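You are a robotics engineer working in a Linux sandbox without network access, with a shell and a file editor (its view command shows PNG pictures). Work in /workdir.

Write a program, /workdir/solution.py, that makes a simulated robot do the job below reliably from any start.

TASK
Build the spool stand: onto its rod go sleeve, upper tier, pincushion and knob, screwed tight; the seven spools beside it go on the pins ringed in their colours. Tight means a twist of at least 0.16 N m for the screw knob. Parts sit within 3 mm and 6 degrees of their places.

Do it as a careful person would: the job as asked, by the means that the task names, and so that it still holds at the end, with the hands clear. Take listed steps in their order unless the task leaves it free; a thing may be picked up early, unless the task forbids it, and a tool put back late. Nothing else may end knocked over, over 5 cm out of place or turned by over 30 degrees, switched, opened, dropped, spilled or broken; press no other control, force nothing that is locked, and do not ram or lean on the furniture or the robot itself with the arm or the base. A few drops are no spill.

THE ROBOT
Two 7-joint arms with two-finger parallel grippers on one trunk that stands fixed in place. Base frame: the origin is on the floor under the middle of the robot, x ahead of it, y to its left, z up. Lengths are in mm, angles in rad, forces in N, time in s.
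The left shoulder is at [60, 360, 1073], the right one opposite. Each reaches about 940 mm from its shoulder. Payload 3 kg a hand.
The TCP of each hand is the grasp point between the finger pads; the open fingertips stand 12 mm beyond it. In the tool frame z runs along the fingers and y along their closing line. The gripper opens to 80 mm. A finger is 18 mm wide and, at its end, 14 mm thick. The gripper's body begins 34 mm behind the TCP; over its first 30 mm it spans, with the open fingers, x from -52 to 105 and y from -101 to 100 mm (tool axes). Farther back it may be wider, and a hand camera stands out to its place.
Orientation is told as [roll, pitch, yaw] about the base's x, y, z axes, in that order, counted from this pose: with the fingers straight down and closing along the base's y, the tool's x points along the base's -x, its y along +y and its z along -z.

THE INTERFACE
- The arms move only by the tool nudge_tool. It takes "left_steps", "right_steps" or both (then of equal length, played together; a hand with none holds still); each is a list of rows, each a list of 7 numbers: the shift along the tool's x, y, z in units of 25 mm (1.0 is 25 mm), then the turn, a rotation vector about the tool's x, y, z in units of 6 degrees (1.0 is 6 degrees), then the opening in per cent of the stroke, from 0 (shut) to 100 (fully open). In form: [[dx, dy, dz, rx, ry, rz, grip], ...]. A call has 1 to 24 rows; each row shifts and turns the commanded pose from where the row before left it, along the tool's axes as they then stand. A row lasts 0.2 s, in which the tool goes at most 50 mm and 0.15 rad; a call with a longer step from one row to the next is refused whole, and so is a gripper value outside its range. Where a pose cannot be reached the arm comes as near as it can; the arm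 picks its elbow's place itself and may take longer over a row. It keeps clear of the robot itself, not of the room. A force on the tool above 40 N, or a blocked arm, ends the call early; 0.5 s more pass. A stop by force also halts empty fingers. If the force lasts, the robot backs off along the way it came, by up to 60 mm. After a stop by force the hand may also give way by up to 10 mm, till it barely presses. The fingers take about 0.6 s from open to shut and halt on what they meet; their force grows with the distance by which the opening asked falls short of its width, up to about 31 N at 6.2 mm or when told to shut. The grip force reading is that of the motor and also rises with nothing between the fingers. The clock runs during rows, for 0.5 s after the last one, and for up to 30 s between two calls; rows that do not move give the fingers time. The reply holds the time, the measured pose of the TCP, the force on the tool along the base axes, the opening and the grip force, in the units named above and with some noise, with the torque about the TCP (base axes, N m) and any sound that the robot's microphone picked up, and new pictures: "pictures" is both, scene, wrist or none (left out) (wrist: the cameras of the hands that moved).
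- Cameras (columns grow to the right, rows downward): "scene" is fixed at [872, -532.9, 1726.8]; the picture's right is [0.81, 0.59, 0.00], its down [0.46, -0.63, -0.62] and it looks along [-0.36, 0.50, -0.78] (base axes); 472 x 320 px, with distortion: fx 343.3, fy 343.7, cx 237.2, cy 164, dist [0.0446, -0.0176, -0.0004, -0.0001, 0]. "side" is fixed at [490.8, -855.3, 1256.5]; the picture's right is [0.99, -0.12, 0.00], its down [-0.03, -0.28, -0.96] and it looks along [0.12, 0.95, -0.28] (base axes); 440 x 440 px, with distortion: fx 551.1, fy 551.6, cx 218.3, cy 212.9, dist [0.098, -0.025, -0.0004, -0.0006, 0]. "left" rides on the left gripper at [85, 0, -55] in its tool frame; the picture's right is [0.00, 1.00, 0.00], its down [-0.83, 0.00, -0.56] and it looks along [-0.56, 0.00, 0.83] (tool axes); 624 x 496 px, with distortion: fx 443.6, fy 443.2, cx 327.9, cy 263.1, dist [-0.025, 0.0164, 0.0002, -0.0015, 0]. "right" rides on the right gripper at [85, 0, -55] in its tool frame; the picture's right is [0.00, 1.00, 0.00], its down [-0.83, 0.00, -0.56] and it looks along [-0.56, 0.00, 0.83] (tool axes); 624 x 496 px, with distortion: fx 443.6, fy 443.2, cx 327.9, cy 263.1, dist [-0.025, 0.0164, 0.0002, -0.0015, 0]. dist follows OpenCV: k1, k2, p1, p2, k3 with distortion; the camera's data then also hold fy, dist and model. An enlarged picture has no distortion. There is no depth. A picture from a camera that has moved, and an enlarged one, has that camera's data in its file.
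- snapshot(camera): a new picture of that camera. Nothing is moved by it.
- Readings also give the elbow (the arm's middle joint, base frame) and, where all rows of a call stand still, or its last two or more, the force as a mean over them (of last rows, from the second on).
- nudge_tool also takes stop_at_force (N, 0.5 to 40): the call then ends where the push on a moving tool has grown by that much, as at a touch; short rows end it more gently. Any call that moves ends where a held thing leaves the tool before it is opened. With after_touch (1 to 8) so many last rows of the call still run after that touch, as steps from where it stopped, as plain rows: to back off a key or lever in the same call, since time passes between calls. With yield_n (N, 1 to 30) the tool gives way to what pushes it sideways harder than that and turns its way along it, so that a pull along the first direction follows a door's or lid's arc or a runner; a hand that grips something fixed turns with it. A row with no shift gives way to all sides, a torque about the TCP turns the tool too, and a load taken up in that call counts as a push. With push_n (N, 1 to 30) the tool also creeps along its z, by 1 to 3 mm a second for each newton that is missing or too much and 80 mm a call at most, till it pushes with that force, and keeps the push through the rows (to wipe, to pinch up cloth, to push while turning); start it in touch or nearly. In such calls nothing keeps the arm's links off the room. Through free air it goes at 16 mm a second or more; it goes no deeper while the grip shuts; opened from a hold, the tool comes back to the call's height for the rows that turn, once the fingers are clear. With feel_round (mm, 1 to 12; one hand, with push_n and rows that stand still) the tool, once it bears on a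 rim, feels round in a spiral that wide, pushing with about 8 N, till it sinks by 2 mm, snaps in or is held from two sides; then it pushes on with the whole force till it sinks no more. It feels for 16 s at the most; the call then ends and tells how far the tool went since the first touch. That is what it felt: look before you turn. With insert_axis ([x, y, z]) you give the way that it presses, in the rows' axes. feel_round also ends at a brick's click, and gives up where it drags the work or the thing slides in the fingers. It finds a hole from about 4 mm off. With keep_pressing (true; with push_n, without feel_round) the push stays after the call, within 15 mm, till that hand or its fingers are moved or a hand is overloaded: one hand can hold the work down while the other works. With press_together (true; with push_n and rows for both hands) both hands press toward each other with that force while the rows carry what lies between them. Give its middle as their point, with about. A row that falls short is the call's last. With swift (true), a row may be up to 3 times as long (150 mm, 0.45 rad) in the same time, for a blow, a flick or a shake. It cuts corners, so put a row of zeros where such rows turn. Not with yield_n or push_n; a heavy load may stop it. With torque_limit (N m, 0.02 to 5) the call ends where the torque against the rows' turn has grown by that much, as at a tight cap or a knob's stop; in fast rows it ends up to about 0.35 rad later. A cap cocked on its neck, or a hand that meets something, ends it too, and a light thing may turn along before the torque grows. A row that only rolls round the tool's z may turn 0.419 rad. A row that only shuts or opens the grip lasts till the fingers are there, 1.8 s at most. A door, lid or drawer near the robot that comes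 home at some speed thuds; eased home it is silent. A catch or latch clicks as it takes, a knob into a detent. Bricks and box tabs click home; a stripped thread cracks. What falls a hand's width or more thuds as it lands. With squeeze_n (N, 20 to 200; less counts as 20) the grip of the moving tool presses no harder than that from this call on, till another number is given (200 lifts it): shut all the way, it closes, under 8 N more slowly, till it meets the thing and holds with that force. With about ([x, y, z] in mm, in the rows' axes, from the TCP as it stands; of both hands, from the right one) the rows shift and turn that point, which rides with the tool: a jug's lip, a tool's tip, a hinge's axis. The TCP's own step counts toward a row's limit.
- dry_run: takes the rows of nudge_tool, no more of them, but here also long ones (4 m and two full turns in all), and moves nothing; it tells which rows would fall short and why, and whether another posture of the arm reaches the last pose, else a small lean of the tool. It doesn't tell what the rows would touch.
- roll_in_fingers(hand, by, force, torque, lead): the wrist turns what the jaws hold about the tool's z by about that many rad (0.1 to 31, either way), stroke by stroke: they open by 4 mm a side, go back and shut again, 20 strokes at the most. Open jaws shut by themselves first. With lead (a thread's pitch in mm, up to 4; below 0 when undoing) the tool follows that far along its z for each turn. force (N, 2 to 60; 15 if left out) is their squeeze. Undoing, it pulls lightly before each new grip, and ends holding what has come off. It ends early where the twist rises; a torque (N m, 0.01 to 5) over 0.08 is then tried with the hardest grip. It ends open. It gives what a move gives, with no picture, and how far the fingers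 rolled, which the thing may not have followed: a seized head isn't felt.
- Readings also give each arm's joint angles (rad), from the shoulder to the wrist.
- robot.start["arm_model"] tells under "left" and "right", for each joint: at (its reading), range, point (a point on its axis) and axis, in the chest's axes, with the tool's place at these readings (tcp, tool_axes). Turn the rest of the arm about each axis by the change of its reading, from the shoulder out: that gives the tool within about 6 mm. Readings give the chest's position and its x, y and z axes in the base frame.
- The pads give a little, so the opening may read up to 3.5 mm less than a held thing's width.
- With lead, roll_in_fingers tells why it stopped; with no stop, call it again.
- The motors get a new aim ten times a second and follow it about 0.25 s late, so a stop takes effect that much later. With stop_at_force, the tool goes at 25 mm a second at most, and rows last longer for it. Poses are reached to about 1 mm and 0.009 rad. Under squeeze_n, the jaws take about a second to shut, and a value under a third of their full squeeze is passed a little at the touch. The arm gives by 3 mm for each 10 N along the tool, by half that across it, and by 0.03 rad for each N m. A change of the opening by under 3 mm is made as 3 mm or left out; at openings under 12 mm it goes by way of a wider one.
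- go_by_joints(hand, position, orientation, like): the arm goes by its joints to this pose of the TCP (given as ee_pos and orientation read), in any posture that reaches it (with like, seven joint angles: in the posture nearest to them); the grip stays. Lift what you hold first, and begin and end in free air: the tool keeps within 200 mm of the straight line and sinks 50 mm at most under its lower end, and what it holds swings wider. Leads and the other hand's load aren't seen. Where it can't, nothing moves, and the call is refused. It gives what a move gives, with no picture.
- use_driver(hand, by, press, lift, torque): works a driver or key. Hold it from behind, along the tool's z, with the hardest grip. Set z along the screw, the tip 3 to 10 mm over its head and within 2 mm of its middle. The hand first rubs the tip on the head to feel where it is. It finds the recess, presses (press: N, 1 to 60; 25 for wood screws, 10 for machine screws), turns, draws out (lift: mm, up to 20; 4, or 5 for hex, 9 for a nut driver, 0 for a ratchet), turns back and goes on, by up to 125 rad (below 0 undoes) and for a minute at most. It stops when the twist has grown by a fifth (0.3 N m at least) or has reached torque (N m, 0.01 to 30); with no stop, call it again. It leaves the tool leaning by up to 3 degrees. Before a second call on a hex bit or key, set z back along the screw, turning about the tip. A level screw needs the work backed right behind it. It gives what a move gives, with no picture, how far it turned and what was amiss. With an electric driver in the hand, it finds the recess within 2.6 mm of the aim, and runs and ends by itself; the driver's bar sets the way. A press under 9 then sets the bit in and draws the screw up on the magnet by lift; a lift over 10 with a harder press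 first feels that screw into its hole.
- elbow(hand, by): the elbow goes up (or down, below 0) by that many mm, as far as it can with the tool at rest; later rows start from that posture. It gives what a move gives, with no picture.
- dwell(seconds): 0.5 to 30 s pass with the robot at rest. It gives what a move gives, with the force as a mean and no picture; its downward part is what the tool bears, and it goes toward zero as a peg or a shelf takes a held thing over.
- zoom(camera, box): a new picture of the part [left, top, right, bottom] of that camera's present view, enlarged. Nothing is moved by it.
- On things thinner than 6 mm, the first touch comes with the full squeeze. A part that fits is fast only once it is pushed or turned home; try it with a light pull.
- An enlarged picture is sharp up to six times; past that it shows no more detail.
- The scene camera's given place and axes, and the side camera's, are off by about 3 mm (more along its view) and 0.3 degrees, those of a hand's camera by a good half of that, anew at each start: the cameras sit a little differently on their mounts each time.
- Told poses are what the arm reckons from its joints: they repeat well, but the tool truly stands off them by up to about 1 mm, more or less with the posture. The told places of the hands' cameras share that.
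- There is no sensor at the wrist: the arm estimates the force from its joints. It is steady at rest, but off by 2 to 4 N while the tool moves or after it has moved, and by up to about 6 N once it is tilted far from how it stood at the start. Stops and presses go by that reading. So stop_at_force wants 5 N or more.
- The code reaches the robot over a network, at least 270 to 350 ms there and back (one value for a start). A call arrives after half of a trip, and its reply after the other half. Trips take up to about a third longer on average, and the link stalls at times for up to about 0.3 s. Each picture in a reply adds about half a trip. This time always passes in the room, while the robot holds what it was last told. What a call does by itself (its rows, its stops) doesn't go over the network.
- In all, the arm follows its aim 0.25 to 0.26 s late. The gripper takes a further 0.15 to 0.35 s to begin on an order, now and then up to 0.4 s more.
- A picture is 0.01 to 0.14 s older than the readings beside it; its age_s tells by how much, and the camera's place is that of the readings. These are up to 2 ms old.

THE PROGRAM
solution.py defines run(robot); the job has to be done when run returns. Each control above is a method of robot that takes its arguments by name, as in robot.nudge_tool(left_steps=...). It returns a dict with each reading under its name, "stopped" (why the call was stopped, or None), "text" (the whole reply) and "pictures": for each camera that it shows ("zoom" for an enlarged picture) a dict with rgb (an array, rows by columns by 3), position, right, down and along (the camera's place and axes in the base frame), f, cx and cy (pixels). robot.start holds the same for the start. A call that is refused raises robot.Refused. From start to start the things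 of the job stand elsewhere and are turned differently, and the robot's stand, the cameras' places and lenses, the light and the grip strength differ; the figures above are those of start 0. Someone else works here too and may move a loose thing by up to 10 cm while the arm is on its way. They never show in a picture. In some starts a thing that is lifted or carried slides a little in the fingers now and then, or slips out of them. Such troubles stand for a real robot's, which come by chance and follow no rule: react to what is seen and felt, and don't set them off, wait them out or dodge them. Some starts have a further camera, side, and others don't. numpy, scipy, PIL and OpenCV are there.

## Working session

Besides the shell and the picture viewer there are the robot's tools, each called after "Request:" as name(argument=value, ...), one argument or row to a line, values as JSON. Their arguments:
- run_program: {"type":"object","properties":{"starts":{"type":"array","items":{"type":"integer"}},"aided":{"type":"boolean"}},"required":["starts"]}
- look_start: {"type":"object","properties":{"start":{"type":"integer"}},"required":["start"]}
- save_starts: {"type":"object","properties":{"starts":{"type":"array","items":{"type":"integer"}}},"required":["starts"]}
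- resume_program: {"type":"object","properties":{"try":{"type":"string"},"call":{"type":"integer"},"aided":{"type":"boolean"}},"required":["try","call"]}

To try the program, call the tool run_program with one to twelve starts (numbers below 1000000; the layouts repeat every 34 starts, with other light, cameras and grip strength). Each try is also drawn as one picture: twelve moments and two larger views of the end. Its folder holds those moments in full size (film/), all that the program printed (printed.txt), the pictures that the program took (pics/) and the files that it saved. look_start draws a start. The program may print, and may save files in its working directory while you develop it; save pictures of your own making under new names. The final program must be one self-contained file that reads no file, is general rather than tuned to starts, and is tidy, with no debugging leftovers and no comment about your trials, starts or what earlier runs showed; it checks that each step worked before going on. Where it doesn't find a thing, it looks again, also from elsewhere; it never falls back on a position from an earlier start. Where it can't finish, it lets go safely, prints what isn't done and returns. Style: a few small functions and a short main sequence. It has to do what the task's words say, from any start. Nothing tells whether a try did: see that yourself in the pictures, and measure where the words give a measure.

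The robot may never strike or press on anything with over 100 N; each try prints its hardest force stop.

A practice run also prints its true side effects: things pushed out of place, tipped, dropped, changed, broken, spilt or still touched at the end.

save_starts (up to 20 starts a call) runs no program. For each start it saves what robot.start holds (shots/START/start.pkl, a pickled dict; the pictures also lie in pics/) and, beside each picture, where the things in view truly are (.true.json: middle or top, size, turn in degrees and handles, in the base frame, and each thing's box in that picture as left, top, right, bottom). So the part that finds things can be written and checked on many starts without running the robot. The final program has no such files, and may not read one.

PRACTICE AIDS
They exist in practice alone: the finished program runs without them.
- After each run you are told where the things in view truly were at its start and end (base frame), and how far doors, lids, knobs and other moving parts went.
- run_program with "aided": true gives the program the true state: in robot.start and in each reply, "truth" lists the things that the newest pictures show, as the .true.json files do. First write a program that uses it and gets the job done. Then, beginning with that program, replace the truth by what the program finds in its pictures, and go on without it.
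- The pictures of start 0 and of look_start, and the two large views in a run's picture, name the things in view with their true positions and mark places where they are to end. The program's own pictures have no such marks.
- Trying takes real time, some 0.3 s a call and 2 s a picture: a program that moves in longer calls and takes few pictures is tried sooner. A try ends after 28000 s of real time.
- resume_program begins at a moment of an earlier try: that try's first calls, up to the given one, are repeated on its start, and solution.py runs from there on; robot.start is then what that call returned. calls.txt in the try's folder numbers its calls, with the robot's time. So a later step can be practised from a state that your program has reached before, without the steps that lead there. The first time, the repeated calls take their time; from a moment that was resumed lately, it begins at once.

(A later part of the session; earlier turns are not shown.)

```bash
cd /workdir && cat src/d_eye.py src/e_parts.py
```

```text
# ---------------------------------------------------------------- pictures and edge fitting

def unit(v):
    return v / (np.linalg.norm(v, axis=-1, keepdims=True) + 1e-9)


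def lookup(image, pixels):
    """The image's values at these pixel positions (any shape), zero outside."""
    flat = pixels.reshape(-1, 2).astype(np.float32)
    grid = np.resize(flat, (len(flat) // 1024 + 1, 1024, 2))
    values = cv2.remap(image, grid, None, cv2.INTER_LINEAR).reshape(-1, *image.shape[2:])
    return values[:len(flat)].reshape(pixels.shape[:-1] + image.shape[2:])


def edge_field(rgb, faint=5.0):
    """Per pixel the cosine and sine of twice the edge normal's angle, fading with contrast."""
    smooth = cv2.GaussianBlur(rgb, (0, 0), 0.8)
    du, dv = (cv2.Sobel(smooth, -1, *order, scale=1 / 8) for order in ((1, 0), (0, 1)))
    uu, vv, uv = (du * du).sum(2), (dv * dv).sum(2), (du * dv).sum(2)
    return np.dstack([uu - vv, 2 * uv]) / (uu + vv + faint ** 2)[..., None]


def doubled(normals):
    u, v = normals[..., 0], normals[..., 1]
    return np.stack([u * u - v * v, 2 * u * v], -1)


class Camera:
    """A pinhole with lens distortion; `usable` is 0 at the border and on the fingers."""

    def __init__(self, position, axes, lens):
        self.position, self.axes, self.lens = position, axes, lens
        self.usable = np.pad(np.ones(np.array(lens["rgb"].shape[:2]) - 6, np.float32), 3)

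    def pixels(self, points):
        x, y, depth = np.moveaxis((points - self.position) @ self.axes.T, -1, 0)
        x, y = (np.clip(v / np.maximum(depth, 1.0), -2, 2) for v in (x, y))
        (k1, k2, p1, p2, _), lens, r2 = self.lens["dist"], self.lens, x * x + y * y
        grow = 1 + k1 * r2 + k2 * r2 * r2
        return np.stack([lens["cx"] + lens["f"] * (x * grow + 2 * p1 * x * y + p2 * (r2 + 2 * x * x)),
                         lens["cy"] + lens["fy"] * (y * grow + 2 * p2 * x * y + p1 * (r2 + 2 * y * y))], -1)

    def mask_fingers(self, tcp, axes, opening):
        half = opening / 2
        for side in (-1, 1):
            for box in (((-10, 10), (half - 1, half + 15), (-11, 13)), ((-11, 11), (half + 6, half + 27), (-36, -9))):
                corners = np.array(list(product(*box))) * [1, side, 1]
                outline_px = self.pixels(tcp + corners @ axes.T).round().astype(np.int32)
                cv2.fillConvexPoly(self.usable, cv2.convexHull(outline_px), 0)
        self.usable = cv2.erode(self.usable, np.ones((5, 5)))

    def shows(self, pixels):
        return lookup(self.usable, pixels) > 0.99


class Picture(Camera):
    def __init__(self, shot, position, tint=1.0):
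        super().__init__(position, np.array([shot[k] for k in ("right", "down", "along")]), shot)
        self.rgb = (shot["rgb"] / tint).astype(np.float32)

    @cached_property
    def field(self):
        return cv2.GaussianBlur(edge_field(self.rgb), (0, 0), 1.0)

    def edge_steps(self, pixels, normals, span=7):
        """Offsets along each normal and the weight of a colour step there."""
        offsets = np.arange(-span - 1.0, span + 1.5, 0.5)
        line = pixels[:, None] + offsets[:, None] * normals[:, None]
        along = normals[:, None, ::-1] * [1, -1]
        colours = sum(lookup(self.rgb, line + k * along) for k in (-1, 0, 1)) / 3
        slope = np.linalg.norm(ndimage.gaussian_filter1d(colours, 1.6, axis=1, order=1), axis=2) * 2
        before, here, after = slope[:, :-2], slope[:, 1:-1], slope[:, 2:]
        peak = (here > before) & (here >= after)
        centre = 0.25 * (after - before) / np.maximum(2 * here - before - after, 1e-6)
        return offsets[1:-1] + np.where(peak, centre, 0), peak * here ** 2 / (here ** 2 + 6.0 ** 2)


def edge_samples(picture, points, tangents, origin, freedoms):
    """Pixels and normals of edge points, and how the pixels move with each freedom."""
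    pixels = picture.pixels(points)
    normals = unit(picture.pixels(points + 0.1 * tangents) - pixels)[:, ::-1] * [1, -1]
    motion = freedoms[:, :3] + np.cross(np.radians(freedoms[:, 3:]), (points - origin)[:, None])
    return pixels, normals, (picture.pixels(points[:, None] + 0.01 * motion) - pixels[:, None]) / 0.01


def coarse_match(pictures, samples, reach):
    """The grid point, within `reach` of the first freedoms, where the edge directions agree best."""
    gain = np.abs(np.vstack([flow for _, _, flow in samples])).mean(0).max(1)
    ticks = [np.linspace(-r, r, 2 * min(int(r * g / 2.5) + 1, 40) + 1) for r, g in zip(reach, gain)]
    grid = np.array(list(product(*ticks)), np.float32)
    votes = -1e-3 * np.linalg.norm(grid, axis=1)
    for picture, (pixels, normals, flow) in zip(pictures, samples):
        moved = pixels.astype(np.float32) + np.tensordot(grid, flow[:, :len(reach)].astype(np.float32), (1, 1))
        votes += lookup(picture.field, moved).reshape(len(grid), -1) @ doubled(normals).ravel()
    return grid[np.argmax(votes)]


def fine_match(pictures, samples):
    """Robust least squares over all freedoms; also gives the share of edges that were met."""
    slopes = np.vstack([np.einsum("nkd,nd->nk", flow, normals) for _, normals, flow in samples])
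    offsets, strength = map(np.vstack, zip(*(picture.edge_steps(pixels, normals)
                                             for picture, (pixels, normals, _) in zip(pictures, samples))))
    amounts = np.zeros(slopes.shape[1])
    for width in np.geomspace(3.0, 1.0, 10):
        miss = offsets - (slopes @ amounts)[:, None]
        weight = strength * np.exp(-0.5 * (miss / width) ** 2)
        weight /= np.maximum(weight.sum(1, keepdims=True), 1)
        met = weight.sum(1)
        amounts += np.linalg.solve((slopes.T * met) @ slopes + 4 * np.eye(len(amounts)),
                                   slopes.T @ (weight * miss).sum(1) - 4 * amounts)
    return amounts, met.mean()


def align(pictures, edges, place, axes, freedoms, reach):
    """Moves a body until its edges lie on those in the pictures.

    `edges(picture, place, axes)` gives the visible edge points and tangents. A freedom is a
    shift and a turn; the first ones are searched within `reach`. Returns the place, the axes
    and the share of edges met (0 where too little is in view).
    """
    freedoms, share = np.array(freedoms, float), 0.0
    for stage in ("coarse", "fine", "fine"):
        samples = [edge_samples(picture, *edges(picture, place, axes), place, freedoms) for picture in pictures]
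        if sum(len(pixels) for pixels, _, _ in samples) < 20:
            return place, axes, 0.0
        if stage == "coarse":
            twist = coarse_match(pictures, samples, reach) @ freedoms[:len(reach)]
        else:
            amounts, share = fine_match(pictures, samples)
            twist = amounts @ freedoms
        place, axes = place + twist[:3], Rotation.from_rotvec(twist[3:], degrees=True).as_matrix() @ axes
    return place, axes, share


def shifts(directions):
    return [[*direction, 0, 0, 0] for direction in directions]


def turns(directions):
    return [[0, 0, 0, *direction] for direction in directions]


# Edges of a fully open finger that its hand's camera sees, in the tool frame.
FINGER_EDGES = np.array([[(9, 54.2, 7.6), (9, 54.1, -4.6)], [(9, 49.2, 7.6), (9, 49.25, -4.6)],
                         [(9, 48, -5.4), (9, 41, -5.35)], [(8, 48.2, -5.4), (-8, 48.35, -5.15)],
                         [(9, 53, 9.5), (9, 41, 9.45)], [(-9, 47, -5.2), (-9, 41, -5.1)]])
CAMERA_MOUNT = np.array([85.0, 0.0, -55.0])


class HandCamera:
    """Learns its true place on the tool and its colour cast from the open fingers in view."""

    def __init__(self):
        self.mounts, self.greys = [], []

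    def learn(self, shot, tcp, axes):
        lines = np.vstack([FINGER_EDGES, FINGER_EDGES * [1, -1, 1]])
        points = np.linspace(lines[:, 0], lines[:, 1], 12).reshape(-1, 3)
        tangents = np.tile(unit(lines[:, 1] - lines[:, 0]), (12, 1))
        picture = Picture(shot, tcp + axes @ CAMERA_MOUNT)
        place, _, share = align([picture], lambda _, at, turn: (at + points @ turn.T, tangents @ turn.T),
                                tcp, axes, shifts(2 * picture.axes), [2.5, 2.5, 4])
        if share > 0.55:
            pads = np.array(list(product([9], [-47, -45, -43, 43, 45, 47], range(-3, 7))))
            self.mounts.append(CAMERA_MOUNT + axes.T @ (tcp - place))
            self.greys.append(lookup(picture.rgb, picture.pixels(place + pads @ axes.T)).mean(0))

    def picture(self, shot, tcp, axes, opening):
        if opening > 79 and len(self.mounts) < 12:
            self.learn(shot, tcp, axes)
        grey = np.mean(self.greys or [np.ones(3)], 0)
        picture = Picture(shot, tcp + axes @ np.median(self.mounts or [CAMERA_MOUNT], 0), grey / grey.mean())
        picture.mask_fingers(tcp, axes, opening)
        return picture


# ---------------------------------------------------------------- the parts
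# A shape is a list of upright cylinders [x, y, radius, bottom, top] over the part's foot.
# A flat one is a circle drawn on the part: a bore's mouth or a coloured ring.

RING = 18.3
PIN_LENGTH = 31.0
ON_ITS_SIDE = np.array([[0.0, 0.0, 1.0], [0.0, 1.0, 0.0], [-1.0, 0.0, 0.0]])


def pin_places(count, radius):
    return radius * heading(np.arange(count) * 360.0 / count)


def pinned(count, radius, deck):
    return [row for x, y, _ in pin_places(count, radius)
            for row in ([x, y, RING, deck, deck], [x, y, 3, deck, deck + PIN_LENGTH])]


def stacked(*rings):
    return [[0, 0, *ring] for ring in rings]


@dataclass(frozen=True, eq=False)
class Kind:
    shape: np.ndarray
    face: tuple            # radius and height of the round face that it is found by
    swatch: tuple          # radius and height at which its colour is read
    width: float           # of the place where the fingers take it
    hold: float            # height of the TCP over its foot
    tilts: tuple           # of the grips to choose from
    pins: tuple = ()       # count, radius and deck height

    def __deepcopy__(self, memo):
        return self

    @property
    def height(self):
        return self.shape[:, 4].max()

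    @property
    def radius(self):
        return self.shape[:, 2].max()


BASE = Kind(np.array(stacked((68, 0, 24), (4, 24, 172)) + pinned(4, 47, 24)), (68, 24), (17, 24),
            8, 158, (0, 20, 40, -20, -40, -60), (4, 47, 24))
TIER = Kind(np.array(stacked((58, 0, 8), (10.5, 8, 60), (4.5, 60, 60)) + pinned(3, 38, 8)), (58, 8), (17, 8),
            21, 53, (35, 40, 45, -35, -42, -50, 0, 20), (3, 38, 8))
SLEEVE = Kind(np.array(stacked((7.85, 0, 54), (5.3, 54, 54))), (7.85, 54), (6.5, 54),
              15.5, 46, (-65, -70, -75, -80, 0, 15, 30, -20, -35, -50))
CUSHION = Kind(np.array(stacked((20, 0, 4), (24, 4, 15), (21.3, 15, 20.2), (4.5, 22, 22))), (23, 14), (12, 22),
               47, 17, (0, 10, 20, 30, -15, -30, -45))
KNOB = Kind(np.array(stacked((7.9, 0, 6), (14.8, 6, 15))), (14.7, 14), (5, 19),
            29.5, 17, (0, 15, 25, 35, -20, -35, -50))
SPOOL = Kind(np.array(stacked((16, 0, 2.7), (15.4, 2.7, 42.2), (16, 42.2, 45), (4.5, 45, 45))), (16, 45), (15.6, 22),
             31, 37, (0, 10, 20, 30, 40, 45, -20, -35, -50, -65, -70))

THREAD_HUES = {"red": 1, "orange": 25, "yellow": 52, "green": 130, "blue": -140, "purple": -88, "white": None}
# Name: kind and hue (None is white). Big things come first, as they rule out look-alikes.
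WANTED = {"base": (BASE, 31), "tier": (TIER, 31), "pincushion": (CUSHION, -38),
          **{f"{colour} spool": (SPOOL, hue) for colour, hue in THREAD_HUES.items()},
          "knob": (KNOB, None), "sleeve": (SLEEVE, 48)}


def upright(yaw):
    return Rotation.from_euler("z", yaw, degrees=True).as_matrix()


@dataclass(eq=False)
class Part:
    name: str
    kind: Kind
    place: np.ndarray          # of its foot
    axes: np.ndarray = field(default_factory=lambda: np.eye(3))
    host: "Part" = None
    seat: np.ndarray = None    # where its foot belongs, in the host's frame
    riders: list = field(default_factory=list)

    @property
    def mounted(self):
        return bool(self.host) and self in self.host.riders

    @property
    def lying(self):
        return self.axes[2, 2] < 0.7

    @property
    def middle(self):
        return self.place + self.axes[:, 2] * self.kind.height / 2

    def family(self):
        """The part and all that it carries."""
        return [self, *(part for rider in self.riders for part in rider.family())]

    def put(self, place, axes):
        turn = axes @ self.axes.T
        for rider in self.family()[1:]:
            rider.place, rider.axes = place + turn @ (rider.place - self.place), turn @ rider.axes
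        self.place, self.axes = place, axes

    def stand_at(self, place):
        self.put(place, upright(bearing(self.axes[:, 1]) - 90))

    def mount(self):
        self.stand_at(self.host.place + self.host.axes @ self.seat)
        self.host.riders.append(self)

    def whole_shape(self):
        shapes = [part.kind.shape.copy() for part in self.family()]
        for part, shape in zip(self.family(), shapes):
            feet = (part.place + shape[:, :2] @ part.axes[:, :2].T - self.place) @ self.axes
            shape[:, :2], shape[:, 3:] = feet[:, :2], shape[:, 3:] + feet[:, 2:]
        return np.vstack(shapes)


def posts_of(parts):
    """Upright posts [x, y, radius, top] that cover the parts."""
    posts = [np.zeros((0, 4))]
    for part in parts:
        kind = part.kind
        shape = kind.shape[kind.shape[:, 4] > kind.shape[:, 3]]
        tops, radii = part.place + shape[:, [0, 1, 4]] @ part.axes.T, shape[:, 2]
        if part.lying:
            tops = part.place + np.linspace(5, kind.height - 5, 5)[:, None] * part.axes[:, 2] + kind.radius * UP
            radii = np.full(5, kind.radius + 1)
        posts.append(np.column_stack([tops[:, :2], radii, tops[:, 2]]))
    return np.vstack(posts)


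def hidden(points, eye, shape):
    """Which points lie behind or inside the shape's cylinders, as seen from the eye."""
    x, y, radius, bottom, top = shape[shape[:, 4] > shape[:, 3]].T
    ray = (eye - points)[:, None]
    rise = np.where(np.abs(ray[..., 2]) < 1e-6, 1e-6, ray[..., 2])
    ends = np.stack([bottom + 0.3 - points[:, 2:], top - 0.3 - points[:, 2:]]) / rise
    first, last = np.maximum(ends.min(0), 0), np.minimum(ends.max(0), 1)
    offset = np.stack([x, y], -1) - points[:, None, :2]
    nearest = np.clip((offset * ray[..., :2]).sum(2) / ((ray[..., :2] ** 2).sum(2) + 1e-9), first, last)
    passing = np.linalg.norm(offset - nearest[..., None] * ray[..., :2], axis=2)
    return ((first < last) & (passing < radius - 0.3)).any(1)


def contours(shape, eye):
    """Points and tangents on the rims and side outlines of a shape, as seen from the eye."""
    points, tangents = [], []
    for x, y, radius, bottom, top in shape:
        outward = heading(np.linspace(0, 360, int(12 + 6 * radius ** 0.7), endpoint=False))
        for z in {bottom, top}:
            points.append([x, y, z] + radius * outward)
            tangents.append(np.cross(UP, outward))
        toward = eye[:2] - [x, y]
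        spread = np.degrees(np.arccos(min(radius / (np.linalg.norm(toward) + 1e-9), 1.0)))
        heights = np.arange(bottom + 2, top - 1, 2.0)[:, None]
        for side in heading(bearing(toward) + np.array([-spread, spread])):
            points.append([x, y, 0] + radius * side + heights * UP)
            tangents.append(np.tile(UP, (len(heights), 1)))
    return np.vstack(points), np.vstack(tangents)


def in_sight(camera, points, parts):
    seen = camera.shows(camera.pixels(points))
    for part in parts:
        eye = (camera.position - part.place) @ part.axes
        seen &= ~hidden((points - part.place) @ part.axes, eye, part.kind.shape)
    return seen


def edges_of(shape, others):
    """The edge function, for `align`, of a shape that the other parts may hide."""
    def edges(camera, place, axes):
        eye = (camera.position - place) @ axes
        points, tangents = contours(shape, eye)
        open_view = ~hidden(points, eye, shape)
        points, tangents = place + points[open_view] @ axes.T, tangents[open_view] @ axes.T
        crosswise = np.linalg.norm(np.cross(tangents, unit(points - camera.position)), axis=1) > 0.25
        seen = crosswise & in_sight(camera, points, others)
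        return points[seen], tangents[seen]
    return edges


def edges_among(part, parts):
    return edges_of(part.whole_shape(), [other for other in parts if other not in part.family()])


def in_view(pictures, part, parts):
    """Whether the pictures show enough of a part's place to tell if it is there."""
    return sum(len(edges_among(part, parts)(picture, part.place, part.axes)[0]) for picture in pictures) >= 40


def locate(pictures, part, parts, reach, swing=2.0):
    """Fits a part, with all that it carries, on the level where it is: place, axes, share."""
    freedoms, reaches = shifts(2 * np.eye(3)[:2]), [reach / 2] * 2
    if part.kind.pins or part.lying:
        about_middle = np.cross(np.radians(2 * UP), part.place - part.middle)
        freedoms, reaches = freedoms + [[*about_middle, *2 * UP]], reaches + [swing / 2] * (swing > 2)
    return align(pictures, edges_among(part, parts), part.place, part.axes, freedoms, reaches)
```

```bash
cd /workdir && cat src/g_plan.py src/h_order.py src/hw_watch.py
```

```text
# ---------------------------------------------------------------- planning single moves

HOVER = 70.0       # height over a grip from which the hand looks, comes down and leaves
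PLAY = 9.0         # how much wider than a part the fingers open
MARGIN = 10.0      # room that is kept on the way between two places
ROD_TOP = COUNTER + BASE.height
TRUNK = np.array([[0.0, 0.0, 200.0, 1250.0]])


def moved(poses, up=0.0, back=0.0):
    """The poses raised, and drawn back on the level against the way that the fingers point."""
    way = up * UP - back * np.sign(poses[..., 4:5]) * heading(poses[..., 3])
    return poses + way @ np.eye(3, 5)


def swung(tilt):
    return tilt - 90 * np.sign(tilt)


def hand_bars(kind):
    return np.vstack([HAND_BODY, finger_bars(kind.width + PLAY)])


def hang_of_hand(kind, tilts):
    """How far the lowest point of the hand lies under the TCP."""
    bars, tilts = hand_bars(kind), np.radians(tilts)[:, None]
    return (bars[:, 1] * np.cos(tilts) + bars[:, 0] * np.sin(tilts)).max(1)


def grip_offsets(kind, tilts):
    """Height of the TCP over a part's foot, and its set-back: flat grips use the fingertips."""
    return np.maximum(kind.hold, hang_of_hand(kind, tilts) + 5), 6.0 * (np.abs(tilts) > 32)


def hand_room(poses, kind, posts, loaded=False):
    """Room at each pose around a hand that is set for this kind of part, or holds one."""
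    room = bars_clearance(hand_bars(kind), poses, posts)
    if loaded:
        hold, back = grip_offsets(kind, poses[:, 4])
        feet = moved(poses, -hold[:, None], -back[:, None])
        beside = np.linalg.norm(feet[:, None, :2] - posts[:, :2], axis=2) - posts[:, 2] - kind.radius
        room = np.minimum(room, gap(beside, feet[:, 2:3] - posts[:, 3]).min(1))
    return room


def arm_room(arm, q, posts):
    return balls_clearance(*arm.kin.spheres(q), np.vstack([posts, TRUNK]))


def ways_between(arm, start, goal, lofty):
    """Ways up, across and down as six poses each: the short ones first, and those that cross at `lofty` or above."""
    def exits(pose, level):
        inward, rise = unit((arm.kin.shoulder - pose[:3]) * [1, 1, 0]) @ np.eye(3, 5), max(level - pose[2], 0)
        return [[pose, moved(pose, min(first, rise)), moved(pose, rise) + back * inward]
                for first, back in ((rise, 0), (0, 70), (40, 70), (0, 150))]
    low, high = sorted([start[2], goal[2]])
    levels = {*(high + np.array([0, 25, 55, 95, 145, 205])), *np.arange(high - 45, low + 20, -45), max(lofty, low)}
    ways = np.array([out + back[::-1] for level in levels for out, back in product(exits(start, level), exits(goal, level))])
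    lengths, crossing = np.linalg.norm(np.diff(ways[..., :3], axis=1), axis=2).sum(1), ways[:, 2:4, 2]
    return ways[np.argsort(lengths + np.abs(crossing - high).sum(1) + 1000 * (crossing.min(1) < lofty - 1))]


def route(arm, q, start, goal, kind, posts, loaded=False):
    """A clear way to the goal, a long one higher than the rod if it can: its waypoints and the last posture."""
    ends = np.array([start, goal])
    is_long = np.linalg.norm((goal - start)[:2]) > 130 and kind is not BASE
    ways = ways_between(arm, start, goal, is_long * (ROD_TOP + MARGIN + grip_offsets(kind, ends[:, 4])[0].max()))
    at_start, at_goal = hand_room(ends, kind, posts, loaded) - 0.5

    def is_clear(way, margin):
        legs = [np.linspace(a, b, steps_between(a, b, 6, 3) + 1) for a, b in zip(way[1:4], way[2:5])]
        needed = np.repeat(np.minimum([at_start, margin, at_goal], margin), [len(leg) for leg in legs])
        return all((hand_room(np.vstack(legs)[::k], kind, posts, loaded) > needed[::k]).all() for k in (8, 1))

    for margin, batch in product((MARGIN, MARGIN / 2), np.split(ways, [6, 30])):
        batch = batch[[is_clear(way, margin) for way in batch]]
        postures, sound = np.tile(q, (len(batch), 1)), np.ones(len(batch), bool)
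        for leg in range(5 if len(batch) else 0):
            for _, postures, ease in arm.kin.follow(postures, batch[:, leg], batch[:, leg + 1], 30, 10):
                sound &= (ease > 0) & (arm_room(arm, postures, posts) > (margin + 5) * (0 < leg < 4))
        if sound.any():
            return batch[sound][0, 1:], postures[sound][0]
    return None


@dataclass
class Site:
    """A place where a part is taken or left."""
    foot: np.ndarray
    rise: float = HOVER       # the part comes and goes by a point so far above
    back: float = 0.0         # and so far toward the wrist
    host: Part = None
    turn: float = None        # by how much the part should be turned on its way here
    along: float = None       # bearing of a part that lies here; `foot` is then its middle

    def over(self, poses):
        return moved(poses, self.rise, self.back)


def grip_poses(kind, site):
    """The ways to hold a part at this site. One that lies is held as if it stood, swung by a right angle."""
    tilts, yaws = kind.tilts, np.arange(-255.0, 256.0, 7.5)
    if site.along is not None:
        tilts, yaws = [t for t in tilts if t <= -65 or t >= 35], site.along % 180 + np.array([-360, -180, 0, 180])
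    elif site.back or kind is KNOB and site.host:
        tilts = [t for t in tilts if abs(t) >= 20] if site.back else [0]
    yaw, tilt = np.array(list(product(yaws[np.abs(yaws) < 256], tilts))).T
    hold, back = grip_offsets(kind, tilt)
    poses = np.column_stack([np.tile(site.foot, (len(yaw), 1)), yaw, tilt])
    if site.along is None:
        return moved(poses, hold[:, None], back[:, None])
    poses = moved(poses, 0, kind.height / 2 - hold[:, None])
    poses[:, 4] = swung(tilt)
    poses[:, 2] = COUNTER + np.maximum(kind.radius + 6, hang_of_hand(kind, poses[:, 4]) + 2)
    return poses


def room_at(poses, kind, site, posts):
    """Room about grips at a site. What stands over the part itself overhangs, and spares the fingers."""
    if not site.back:
        return hand_room(poses, kind, posts)
    apart = np.linalg.norm(posts[:, :2] - site.foot[:2], axis=1) > posts[:, 2] + kind.radius + 2
    return np.min([hand_room(poses, kind, posts[apart]), bars_clearance(HAND_BODY, poses, posts),
                   hand_room(moved(poses, site.rise / 3, site.back), kind, posts, True)], 0)


def stances(arm, kind, site, posts, own=()):
    """The grips of a part at this site that the arm reaches with room to spare, and their costs."""
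    poses = grip_poses(kind, site)
    poses = poses[np.linalg.norm(poses[:, :3] - 200 * tool_axes(poses)[..., 2] - arm.kin.shoulder, axis=1) < 830]
    room, screwed = room_at(poses, kind, site, posts), kind is KNOB and site.host
    keep = ((room.min(initial=99) if screwed else room) > 2.5) & (hand_room(poses, kind, posts_of(own)) > 1.5)
    poses, room = poses[keep], room[keep]
    if not len(poses):
        return poses, room
    q, ease = np.tile(arm.rest_posture, (len(poses), 1)), 9.0
    for start, end in ((arm.rest, site.over(poses)), (site.over(poses), poses)):
        for _, q, spare in arm.kin.follow(q, start, end, 90, 22):
            ease = np.minimum(ease, spare)
    room = np.minimum(room, arm_room(arm, q, posts) - 6)
    cost = (np.maximum(14 - room, 0) ** 2 / 10 + 12 * np.maximum(0.4 - ease, 0) + np.abs(poses[:, 3]) / 200
            + np.abs(poses[:, 4]) / 40 + (poses[:, 4] < 0))
    keep = (room > 2.5) & (ease > 0.12)
    return poses[keep], cost[keep]


@dataclass
class Move:
    arm: Arm
    part: Part
    source: Site
    target: Site
    take: np.ndarray
    leave: np.ndarray
    cost: float


def pairings(part, target, takes, leaves):
    """For each tilt the cheapest pair of grips; a steady tilt keeps a standing part upright."""
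    (take, take_cost), (leave, leave_cost) = takes, leaves
    turn = leave[:, 3] - take[:, 3:4]
    cost = take_cost[:, None] + leave_cost + np.abs(turn) / 200
    if target.turn is not None:
        cost += (wrap(3 * (turn - target.turn)) / 60) ** 2 if part.kind is TIER else (turn - target.turn) ** 2
    standing = swung(take[:, 4:]) if part.lying else take[:, 4:]
    for tilt in np.intersect1d(standing, leave[:, 4]):
        costs = np.where((standing == tilt) & (leave[:, 4] == tilt), cost, np.inf)
        i, j = np.unravel_index(np.argmin(costs), costs.shape)
        if costs[i, j] < 50:
            yield take[i], leave[j], costs[i, j]


def rehearse(move, posts):
    """Whether there is a way from rest to the part and on to its new site."""
    arm, kind, over_part = move.arm, move.part.kind, move.source.over(move.take)
    there = route(arm, arm.rest_posture, arm.rest, over_part, kind, np.vstack([posts, posts_of(move.part.family())]))
    return bool(there and route(arm, there[1], over_part, move.target.over(move.leave), kind, posts, True))


# ---------------------------------------------------------------- choosing the next move

def seat_of(part):
    """Where a part belongs. The tier is turned so that one of its pins faces the robot."""
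    foot = part.host.place + part.host.axes @ part.seat
    turn = bearing(-foot) - bearing(part.axes[:, 0]) if part.kind is TIER else None
    length = PIN_LENGTH if part.kind is SPOOL else BASE.height - part.seat[2]
    return Site(foot, length + MARGIN + 2, host=part.host, turn=turn)


def next_part(parts):
    """The part whose turn it is: the tier covers the lower pins, and far pins come first."""
    def spools(host):
        return sorted((part for part in parts.values() if part.kind is SPOOL and part.host is parts[host]),
                      key=lambda spool: -np.linalg.norm(seat_of(spool).foot))
    order = [parts["sleeve"], *spools("base"), parts["tier"], *spools("tier"), parts["pincushion"], parts["knob"]]
    return next((part for part in order if not part.mounted), None)


def outlook(parts, clutter, base_site=None):
    """Builds the stand in thought: for each loose part its seat, and what is in the way by then."""
    parts, ahead = deepcopy(parts), {}
    base = parts["base"]
    if base_site:
        base.put(base_site.foot, upright(base_site.turn) @ base.axes)
    while part := next_part(parts):
        seat = seat_of(part)
        ahead[part.name] = seat, np.vstack([clutter, posts_of(base.family())])
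        part.axes = upright(seat.turn or 0) @ part.axes
        part.mount()
    return ahead


def cheapest(grips):
    return min(costs.min(initial=np.inf) for _, costs in grips)


class Planner:
    """Knows the parts, the clutter and the free spots of the counter, and picks the moves."""

    def __init__(self, arms):
        self.arms, self.parts, self.clutter, self.spots = arms, {}, None, None
        self.good_base_place, self.base_shifts, self.knob_tight = np.zeros(3), 0, False

    def posts(self, *left_out):
        gone = [member for part in left_out for member in part.family()]
        return np.vstack([self.clutter, posts_of(part for part in self.parts.values() if part not in gone)])

    def loose(self):
        return [part for part in self.parts.values() if part.host and not part.mounted]

    def site_of(self, part):
        """Where a part is. From beside something tall, which may overhang, it leaves aslant."""
        tall = self.clutter[self.clutter[:, 3] > COUNTER + HOVER]
        if part.lying:
            return Site(part.middle, along=bearing(part.axes[:, 2]))
        if part.host and room_among(part.place[None], tall)[0] < part.kind.radius + MARGIN / 2:
            return Site(part.place, 45.0, 40.0)
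        return Site(part.place)

    def grips(self, part, site, posts, own=()):
        return [stances(arm, part.kind, site, posts, own) for arm in self.arms]

    def takes(self, part, posts):
        return self.grips(part, self.site_of(part), posts, part.family())

    def trim_clutter(self):
        """The map errs on the safe side; beside a part that can't be taken otherwise, that margin is given up."""
        mapped, trims = self.clutter, np.zeros(len(self.clutter))
        for part in self.loose():
            near = np.linalg.norm(mapped[:, :2] - part.place[:2], axis=1) < 150
            for trim in (0, 4, 8, 12, 0):
                self.clutter = mapped - np.outer(np.maximum(trims, trim * near), [0, 0, 1, 1])
                if cheapest(self.takes(part, self.posts(*self.loose()))) < 20:
                    break
            trims = np.maximum(trims, trim * near)

    def moves(self, part, target, takes, leaves):
        return [Move(arm, part, self.site_of(part), target, *pair)
                for arm, *grips in zip(self.arms, takes, leaves) for pair in pairings(part, target, *grips)]

    def first_sound(self, moves):
        ranked = sorted(moves, key=lambda move: move.cost)[:10]
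        return next((move for move in ranked if rehearse(move, self.posts(move.part))), None)

    def direct(self, part, site):
        posts = self.posts(part)
        if site.host or room_among(site.foot[None], posts)[0] > part.kind.radius + MARGIN:
            return self.first_sound(self.moves(part, site, self.takes(part, posts), self.grips(part, site, posts)))
        return None

    def free_spots(self, part):
        """Spots for a part, the roomiest and nearest to the robot first, well apart."""
        room = np.minimum(self.spots[:, 2], room_among(self.spots, self.posts())) - part.kind.radius
        merit = np.where(room > 22, np.minimum(room, 60) - 0.2 * np.linalg.norm(self.spots[:, :2], axis=1), -np.inf)
        while np.isfinite(merit.max(initial=-np.inf)):
            spot = self.spots[np.argmax(merit), :2]
            merit[np.linalg.norm(self.spots[:, :2] - spot, axis=1) < 55] = -np.inf
            yield np.array([*spot, COUNTER])

    def park(self, part, in_the_way=lambda part: False):
        """A move to a free spot from which the part can go on to its seat."""
        posts, (seat, posts_then) = self.posts(part), outlook(self.parts, self.clutter)[part.name]
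        takes, moves = self.takes(part, posts), []
        if cheapest(takes) == np.inf:
            return None
        leaves = self.grips(part, seat, posts if part is next_part(self.parts) else posts_then)
        for count, spot in enumerate(self.free_spots(part)):
            if count > 12 and moves or cheapest(leaves) == np.inf:
                break
            parked = replace(part, place=spot, axes=np.eye(3) if part.lying else part.axes)
            if not in_the_way(parked):
                there = self.grips(part, Site(spot), np.vstack([posts, posts_then[len(self.clutter):]]))
                onward = [move.cost for move in self.moves(parked, seat, there, leaves)]
                moves += [replace(move, cost=move.cost + min(onward))
                          for move in self.moves(part, Site(spot), takes, there) if onward]
        return self.first_sound(moves)

    def clear_way(self, part, site=None, depth=2):
        """Parks a loose part that is in the way of the best grips of this one."""
        fixed = self.posts(part, *self.loose())
        takes = self.takes(part, fixed)
        wanted = [(cost + 25, [pose]) for poses, costs in takes for pose, cost in zip(poses, costs)]
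        if site:
            moves = self.moves(part, site, takes, self.grips(part, site, fixed))
            wanted += [(move.cost, [move.take, move.leave]) for move in moves]
        options = []
        for cost, poses in sorted(wanted, key=lambda want: want[0])[:60]:
            def in_the_way(other, poses=np.array(poses)):
                return hand_room(poses, part.kind, posts_of([other]), True).min() < MARGIN
            blockers = [other for other in self.loose() if other is not part and in_the_way(other)]
            options += [(cost + 8 * len(blockers), other, in_the_way) for other in blockers]
        tried = set()
        for _, other, in_the_way in sorted(options, key=lambda option: option[0]):
            if other not in tried:
                tried.add(other)
                if move := self.park(other, in_the_way) or (depth > 1 and self.clear_way(other, None, depth - 1)):
                    return move
        return None

    def near_stand(self):
        return [part for part in self.loose() if np.linalg.norm(part.place - self.parts["base"].place) < 260]

    def hardships(self, base_site=None):
        """The costs of the best grips at the seats, and of the parts beside the bare base."""
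        ahead = outlook(self.parts, self.clutter, base_site)
        for name in reversed(ahead):
            yield cheapest(self.grips(self.parts[name], *ahead[name]))
        for part in self.near_stand():
            yield min(cheapest(self.takes(part, next(iter(ahead.values()))[1])), 90)

    def base_sites(self):
        """Places on the counter for the base, nearer to the robot, and their prices: the less change the better."""
        base = self.parts["base"]
        toward = [unit((arm.kin.shoulder - base.place) * [1, 1, 0]) for arm in self.arms]
        for (reach, price), turn, way in product(((43, 0), (85, 40), (130, 60)), (0.0, -22.5, 22.5, 45.0), (*toward, sum(toward))):
            foot = base.place + reach * unit(way)
            if (self.spots[:, 2] - np.linalg.norm(self.spots[:, :2] - foot[:2], axis=1)).max() > BASE.radius:
                yield Site(foot, 5.0, turn=turn), price + abs(turn) / 5 + 30 * (turn > 30)

    def shift_base(self, to_beat):
        """Draws the base to where the rest of the job is easiest, if that costs less than `to_beat`."""
        base, options = self.parts["base"], []
        if self.base_shifts >= 4 or self.parts["pincushion"].mounted:
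            return None
        for site, price in self.base_sites():
            totals = list(takewhile(lambda total: total < to_beat, accumulate(self.hardships(site), initial=price)))
            if len(totals) > len(self.loose()) + len(self.near_stand()):
                options.append((totals[-1], site))
                to_beat = min(to_beat, totals[-1] + 15)
        moves = (self.direct(base, site) or self.clear_way(base, site) for _, site in sorted(options, key=lambda option: option[0]))
        return next(filter(None, moves), None)

    def settle_base(self):
        """Shifts the base where the job is hard or impossible as it stands."""
        place = self.parts["base"].place
        if np.linalg.norm(place - self.good_base_place) > 15:
            costs = list(self.hardships())
            if max(costs) > 16 and (move := self.shift_base(sum(costs) - 10)):
                return move
            self.good_base_place = place
        return None

    def rescue(self):
        """Parks a part that the growing stand would make hard to reach."""
        ahead = outlook(self.parts, self.clutter)
        for part in self.near_stand():
            later = cheapest(self.takes(part, ahead[part.name][1]))
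            if later > 9 and later > cheapest(self.takes(part, self.posts(*self.loose()))) + 4:
                if move := self.park(part) or self.clear_way(part):
                    return move
        return None

    def next_move(self):
        part = next_part(self.parts)
        seat = seat_of(part)
        return (self.settle_base() or self.rescue() or self.direct(part, seat) or self.park(part)
                or self.clear_way(part, seat) or self.shift_base(np.inf))

    def note_done(self, move):
        if move.part.kind is BASE:
            self.good_base_place, self.base_shifts = move.part.place, self.base_shifts + 1


# ---------------------------------------------------------------- noticing what has been moved

def silhouette(camera, shape, place=np.zeros(3), axes=np.eye(3)):
    """The pixels that a shape covers, and those right beside them."""
    mask = np.zeros(camera.usable.shape, np.uint8)
    for x, y, radius, bottom, top in shape:
        rim = [x, y, 0] + radius * heading(np.arange(0.0, 360.0, 30.0))
        pixels = camera.pixels(place + np.vstack([rim + bottom * UP, rim + top * UP]) @ axes.T)
        cv2.fillConvexPoly(mask, cv2.convexHull(pixels.round().astype(np.int32)), 1)
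    return cv2.dilate(mask, np.ones((5, 5))) > 0


def silhouette_of(camera, part):
    return silhouette(camera, part.whole_shape(), part.place, part.axes)


def likeness(a, b):
    """Correlation of two lists of colours; the light and shade on them count for little."""
    a, b = (np.sqrt(colours) - np.sqrt(colours).mean(0) for colours in (a, b))
    return (a * b).sum() / np.sqrt((a * a).sum() * (b * b).sum() + 1e-6)


class Watch:
    """Compares the fixed camera's pictures, thing by thing, with one taken before the move."""

    def __init__(self, robot, planner):
        self.robot, self.planner = robot, planner
        self.before, self.open_before, self.alarms = None, None, 0

    def view(self, shot):
        picture = Picture(shot, np.array(shot["position"]))
        return picture, ~silhouette(picture, np.vstack([arm.cylinders() for arm in self.planner.arms]))

    def snapshot(self):
        return self.robot.snapshot(camera="scene")["pictures"]["scene"]

    def forget(self):
        self.before = None

    def renew(self, busy=None):
        """Checks a new picture and keeps it as the one to compare with."""
        shot = self.snapshot()
        self.check(shot, busy)
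        self.before, self.open_before = self.view(shot)

    def expect_to_move(self, part):
        self.open_before &= ~silhouette_of(self.before, part)

    def things(self, camera):
        clutter = np.insert(self.planner.clutter[self.planner.clutter[:, 2] > 3], 3, COUNTER, axis=1)
        labels, count = ndimage.label(silhouette(camera, clutter))
        yield from (("clutter", labels == label) for label in range(1, count + 1) if (labels == label).sum() > 600)
        yield from ((part.name, silhouette_of(camera, part)) for part in self.planner.parts.values() if not part.mounted)

    def likenesses(self, shot, busy):
        now, open_now = self.view(shot)
        open_now &= self.open_before & (now.usable > 0) & ~(silhouette_of(now, busy) if busy else np.False_)
        for name, outline_px in self.things(now):
            pixels = outline_px & open_now
            if pixels.sum() > min(0.7 * outline_px.sum(), 700):
                yield name, likeness(self.before.rgb[pixels], now.rgb[pixels])

    def check(self, shot, busy=None):
        """Raises a setback if something other than the busy part has changed, but not thrice in one move."""
        if self.before and self.alarms < 2:
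            for name, like in self.likenesses(shot, busy):
                if like < 0.5:
                    self.alarms += 1
                    raise Setback(f"the {name} seems to have been moved")
```

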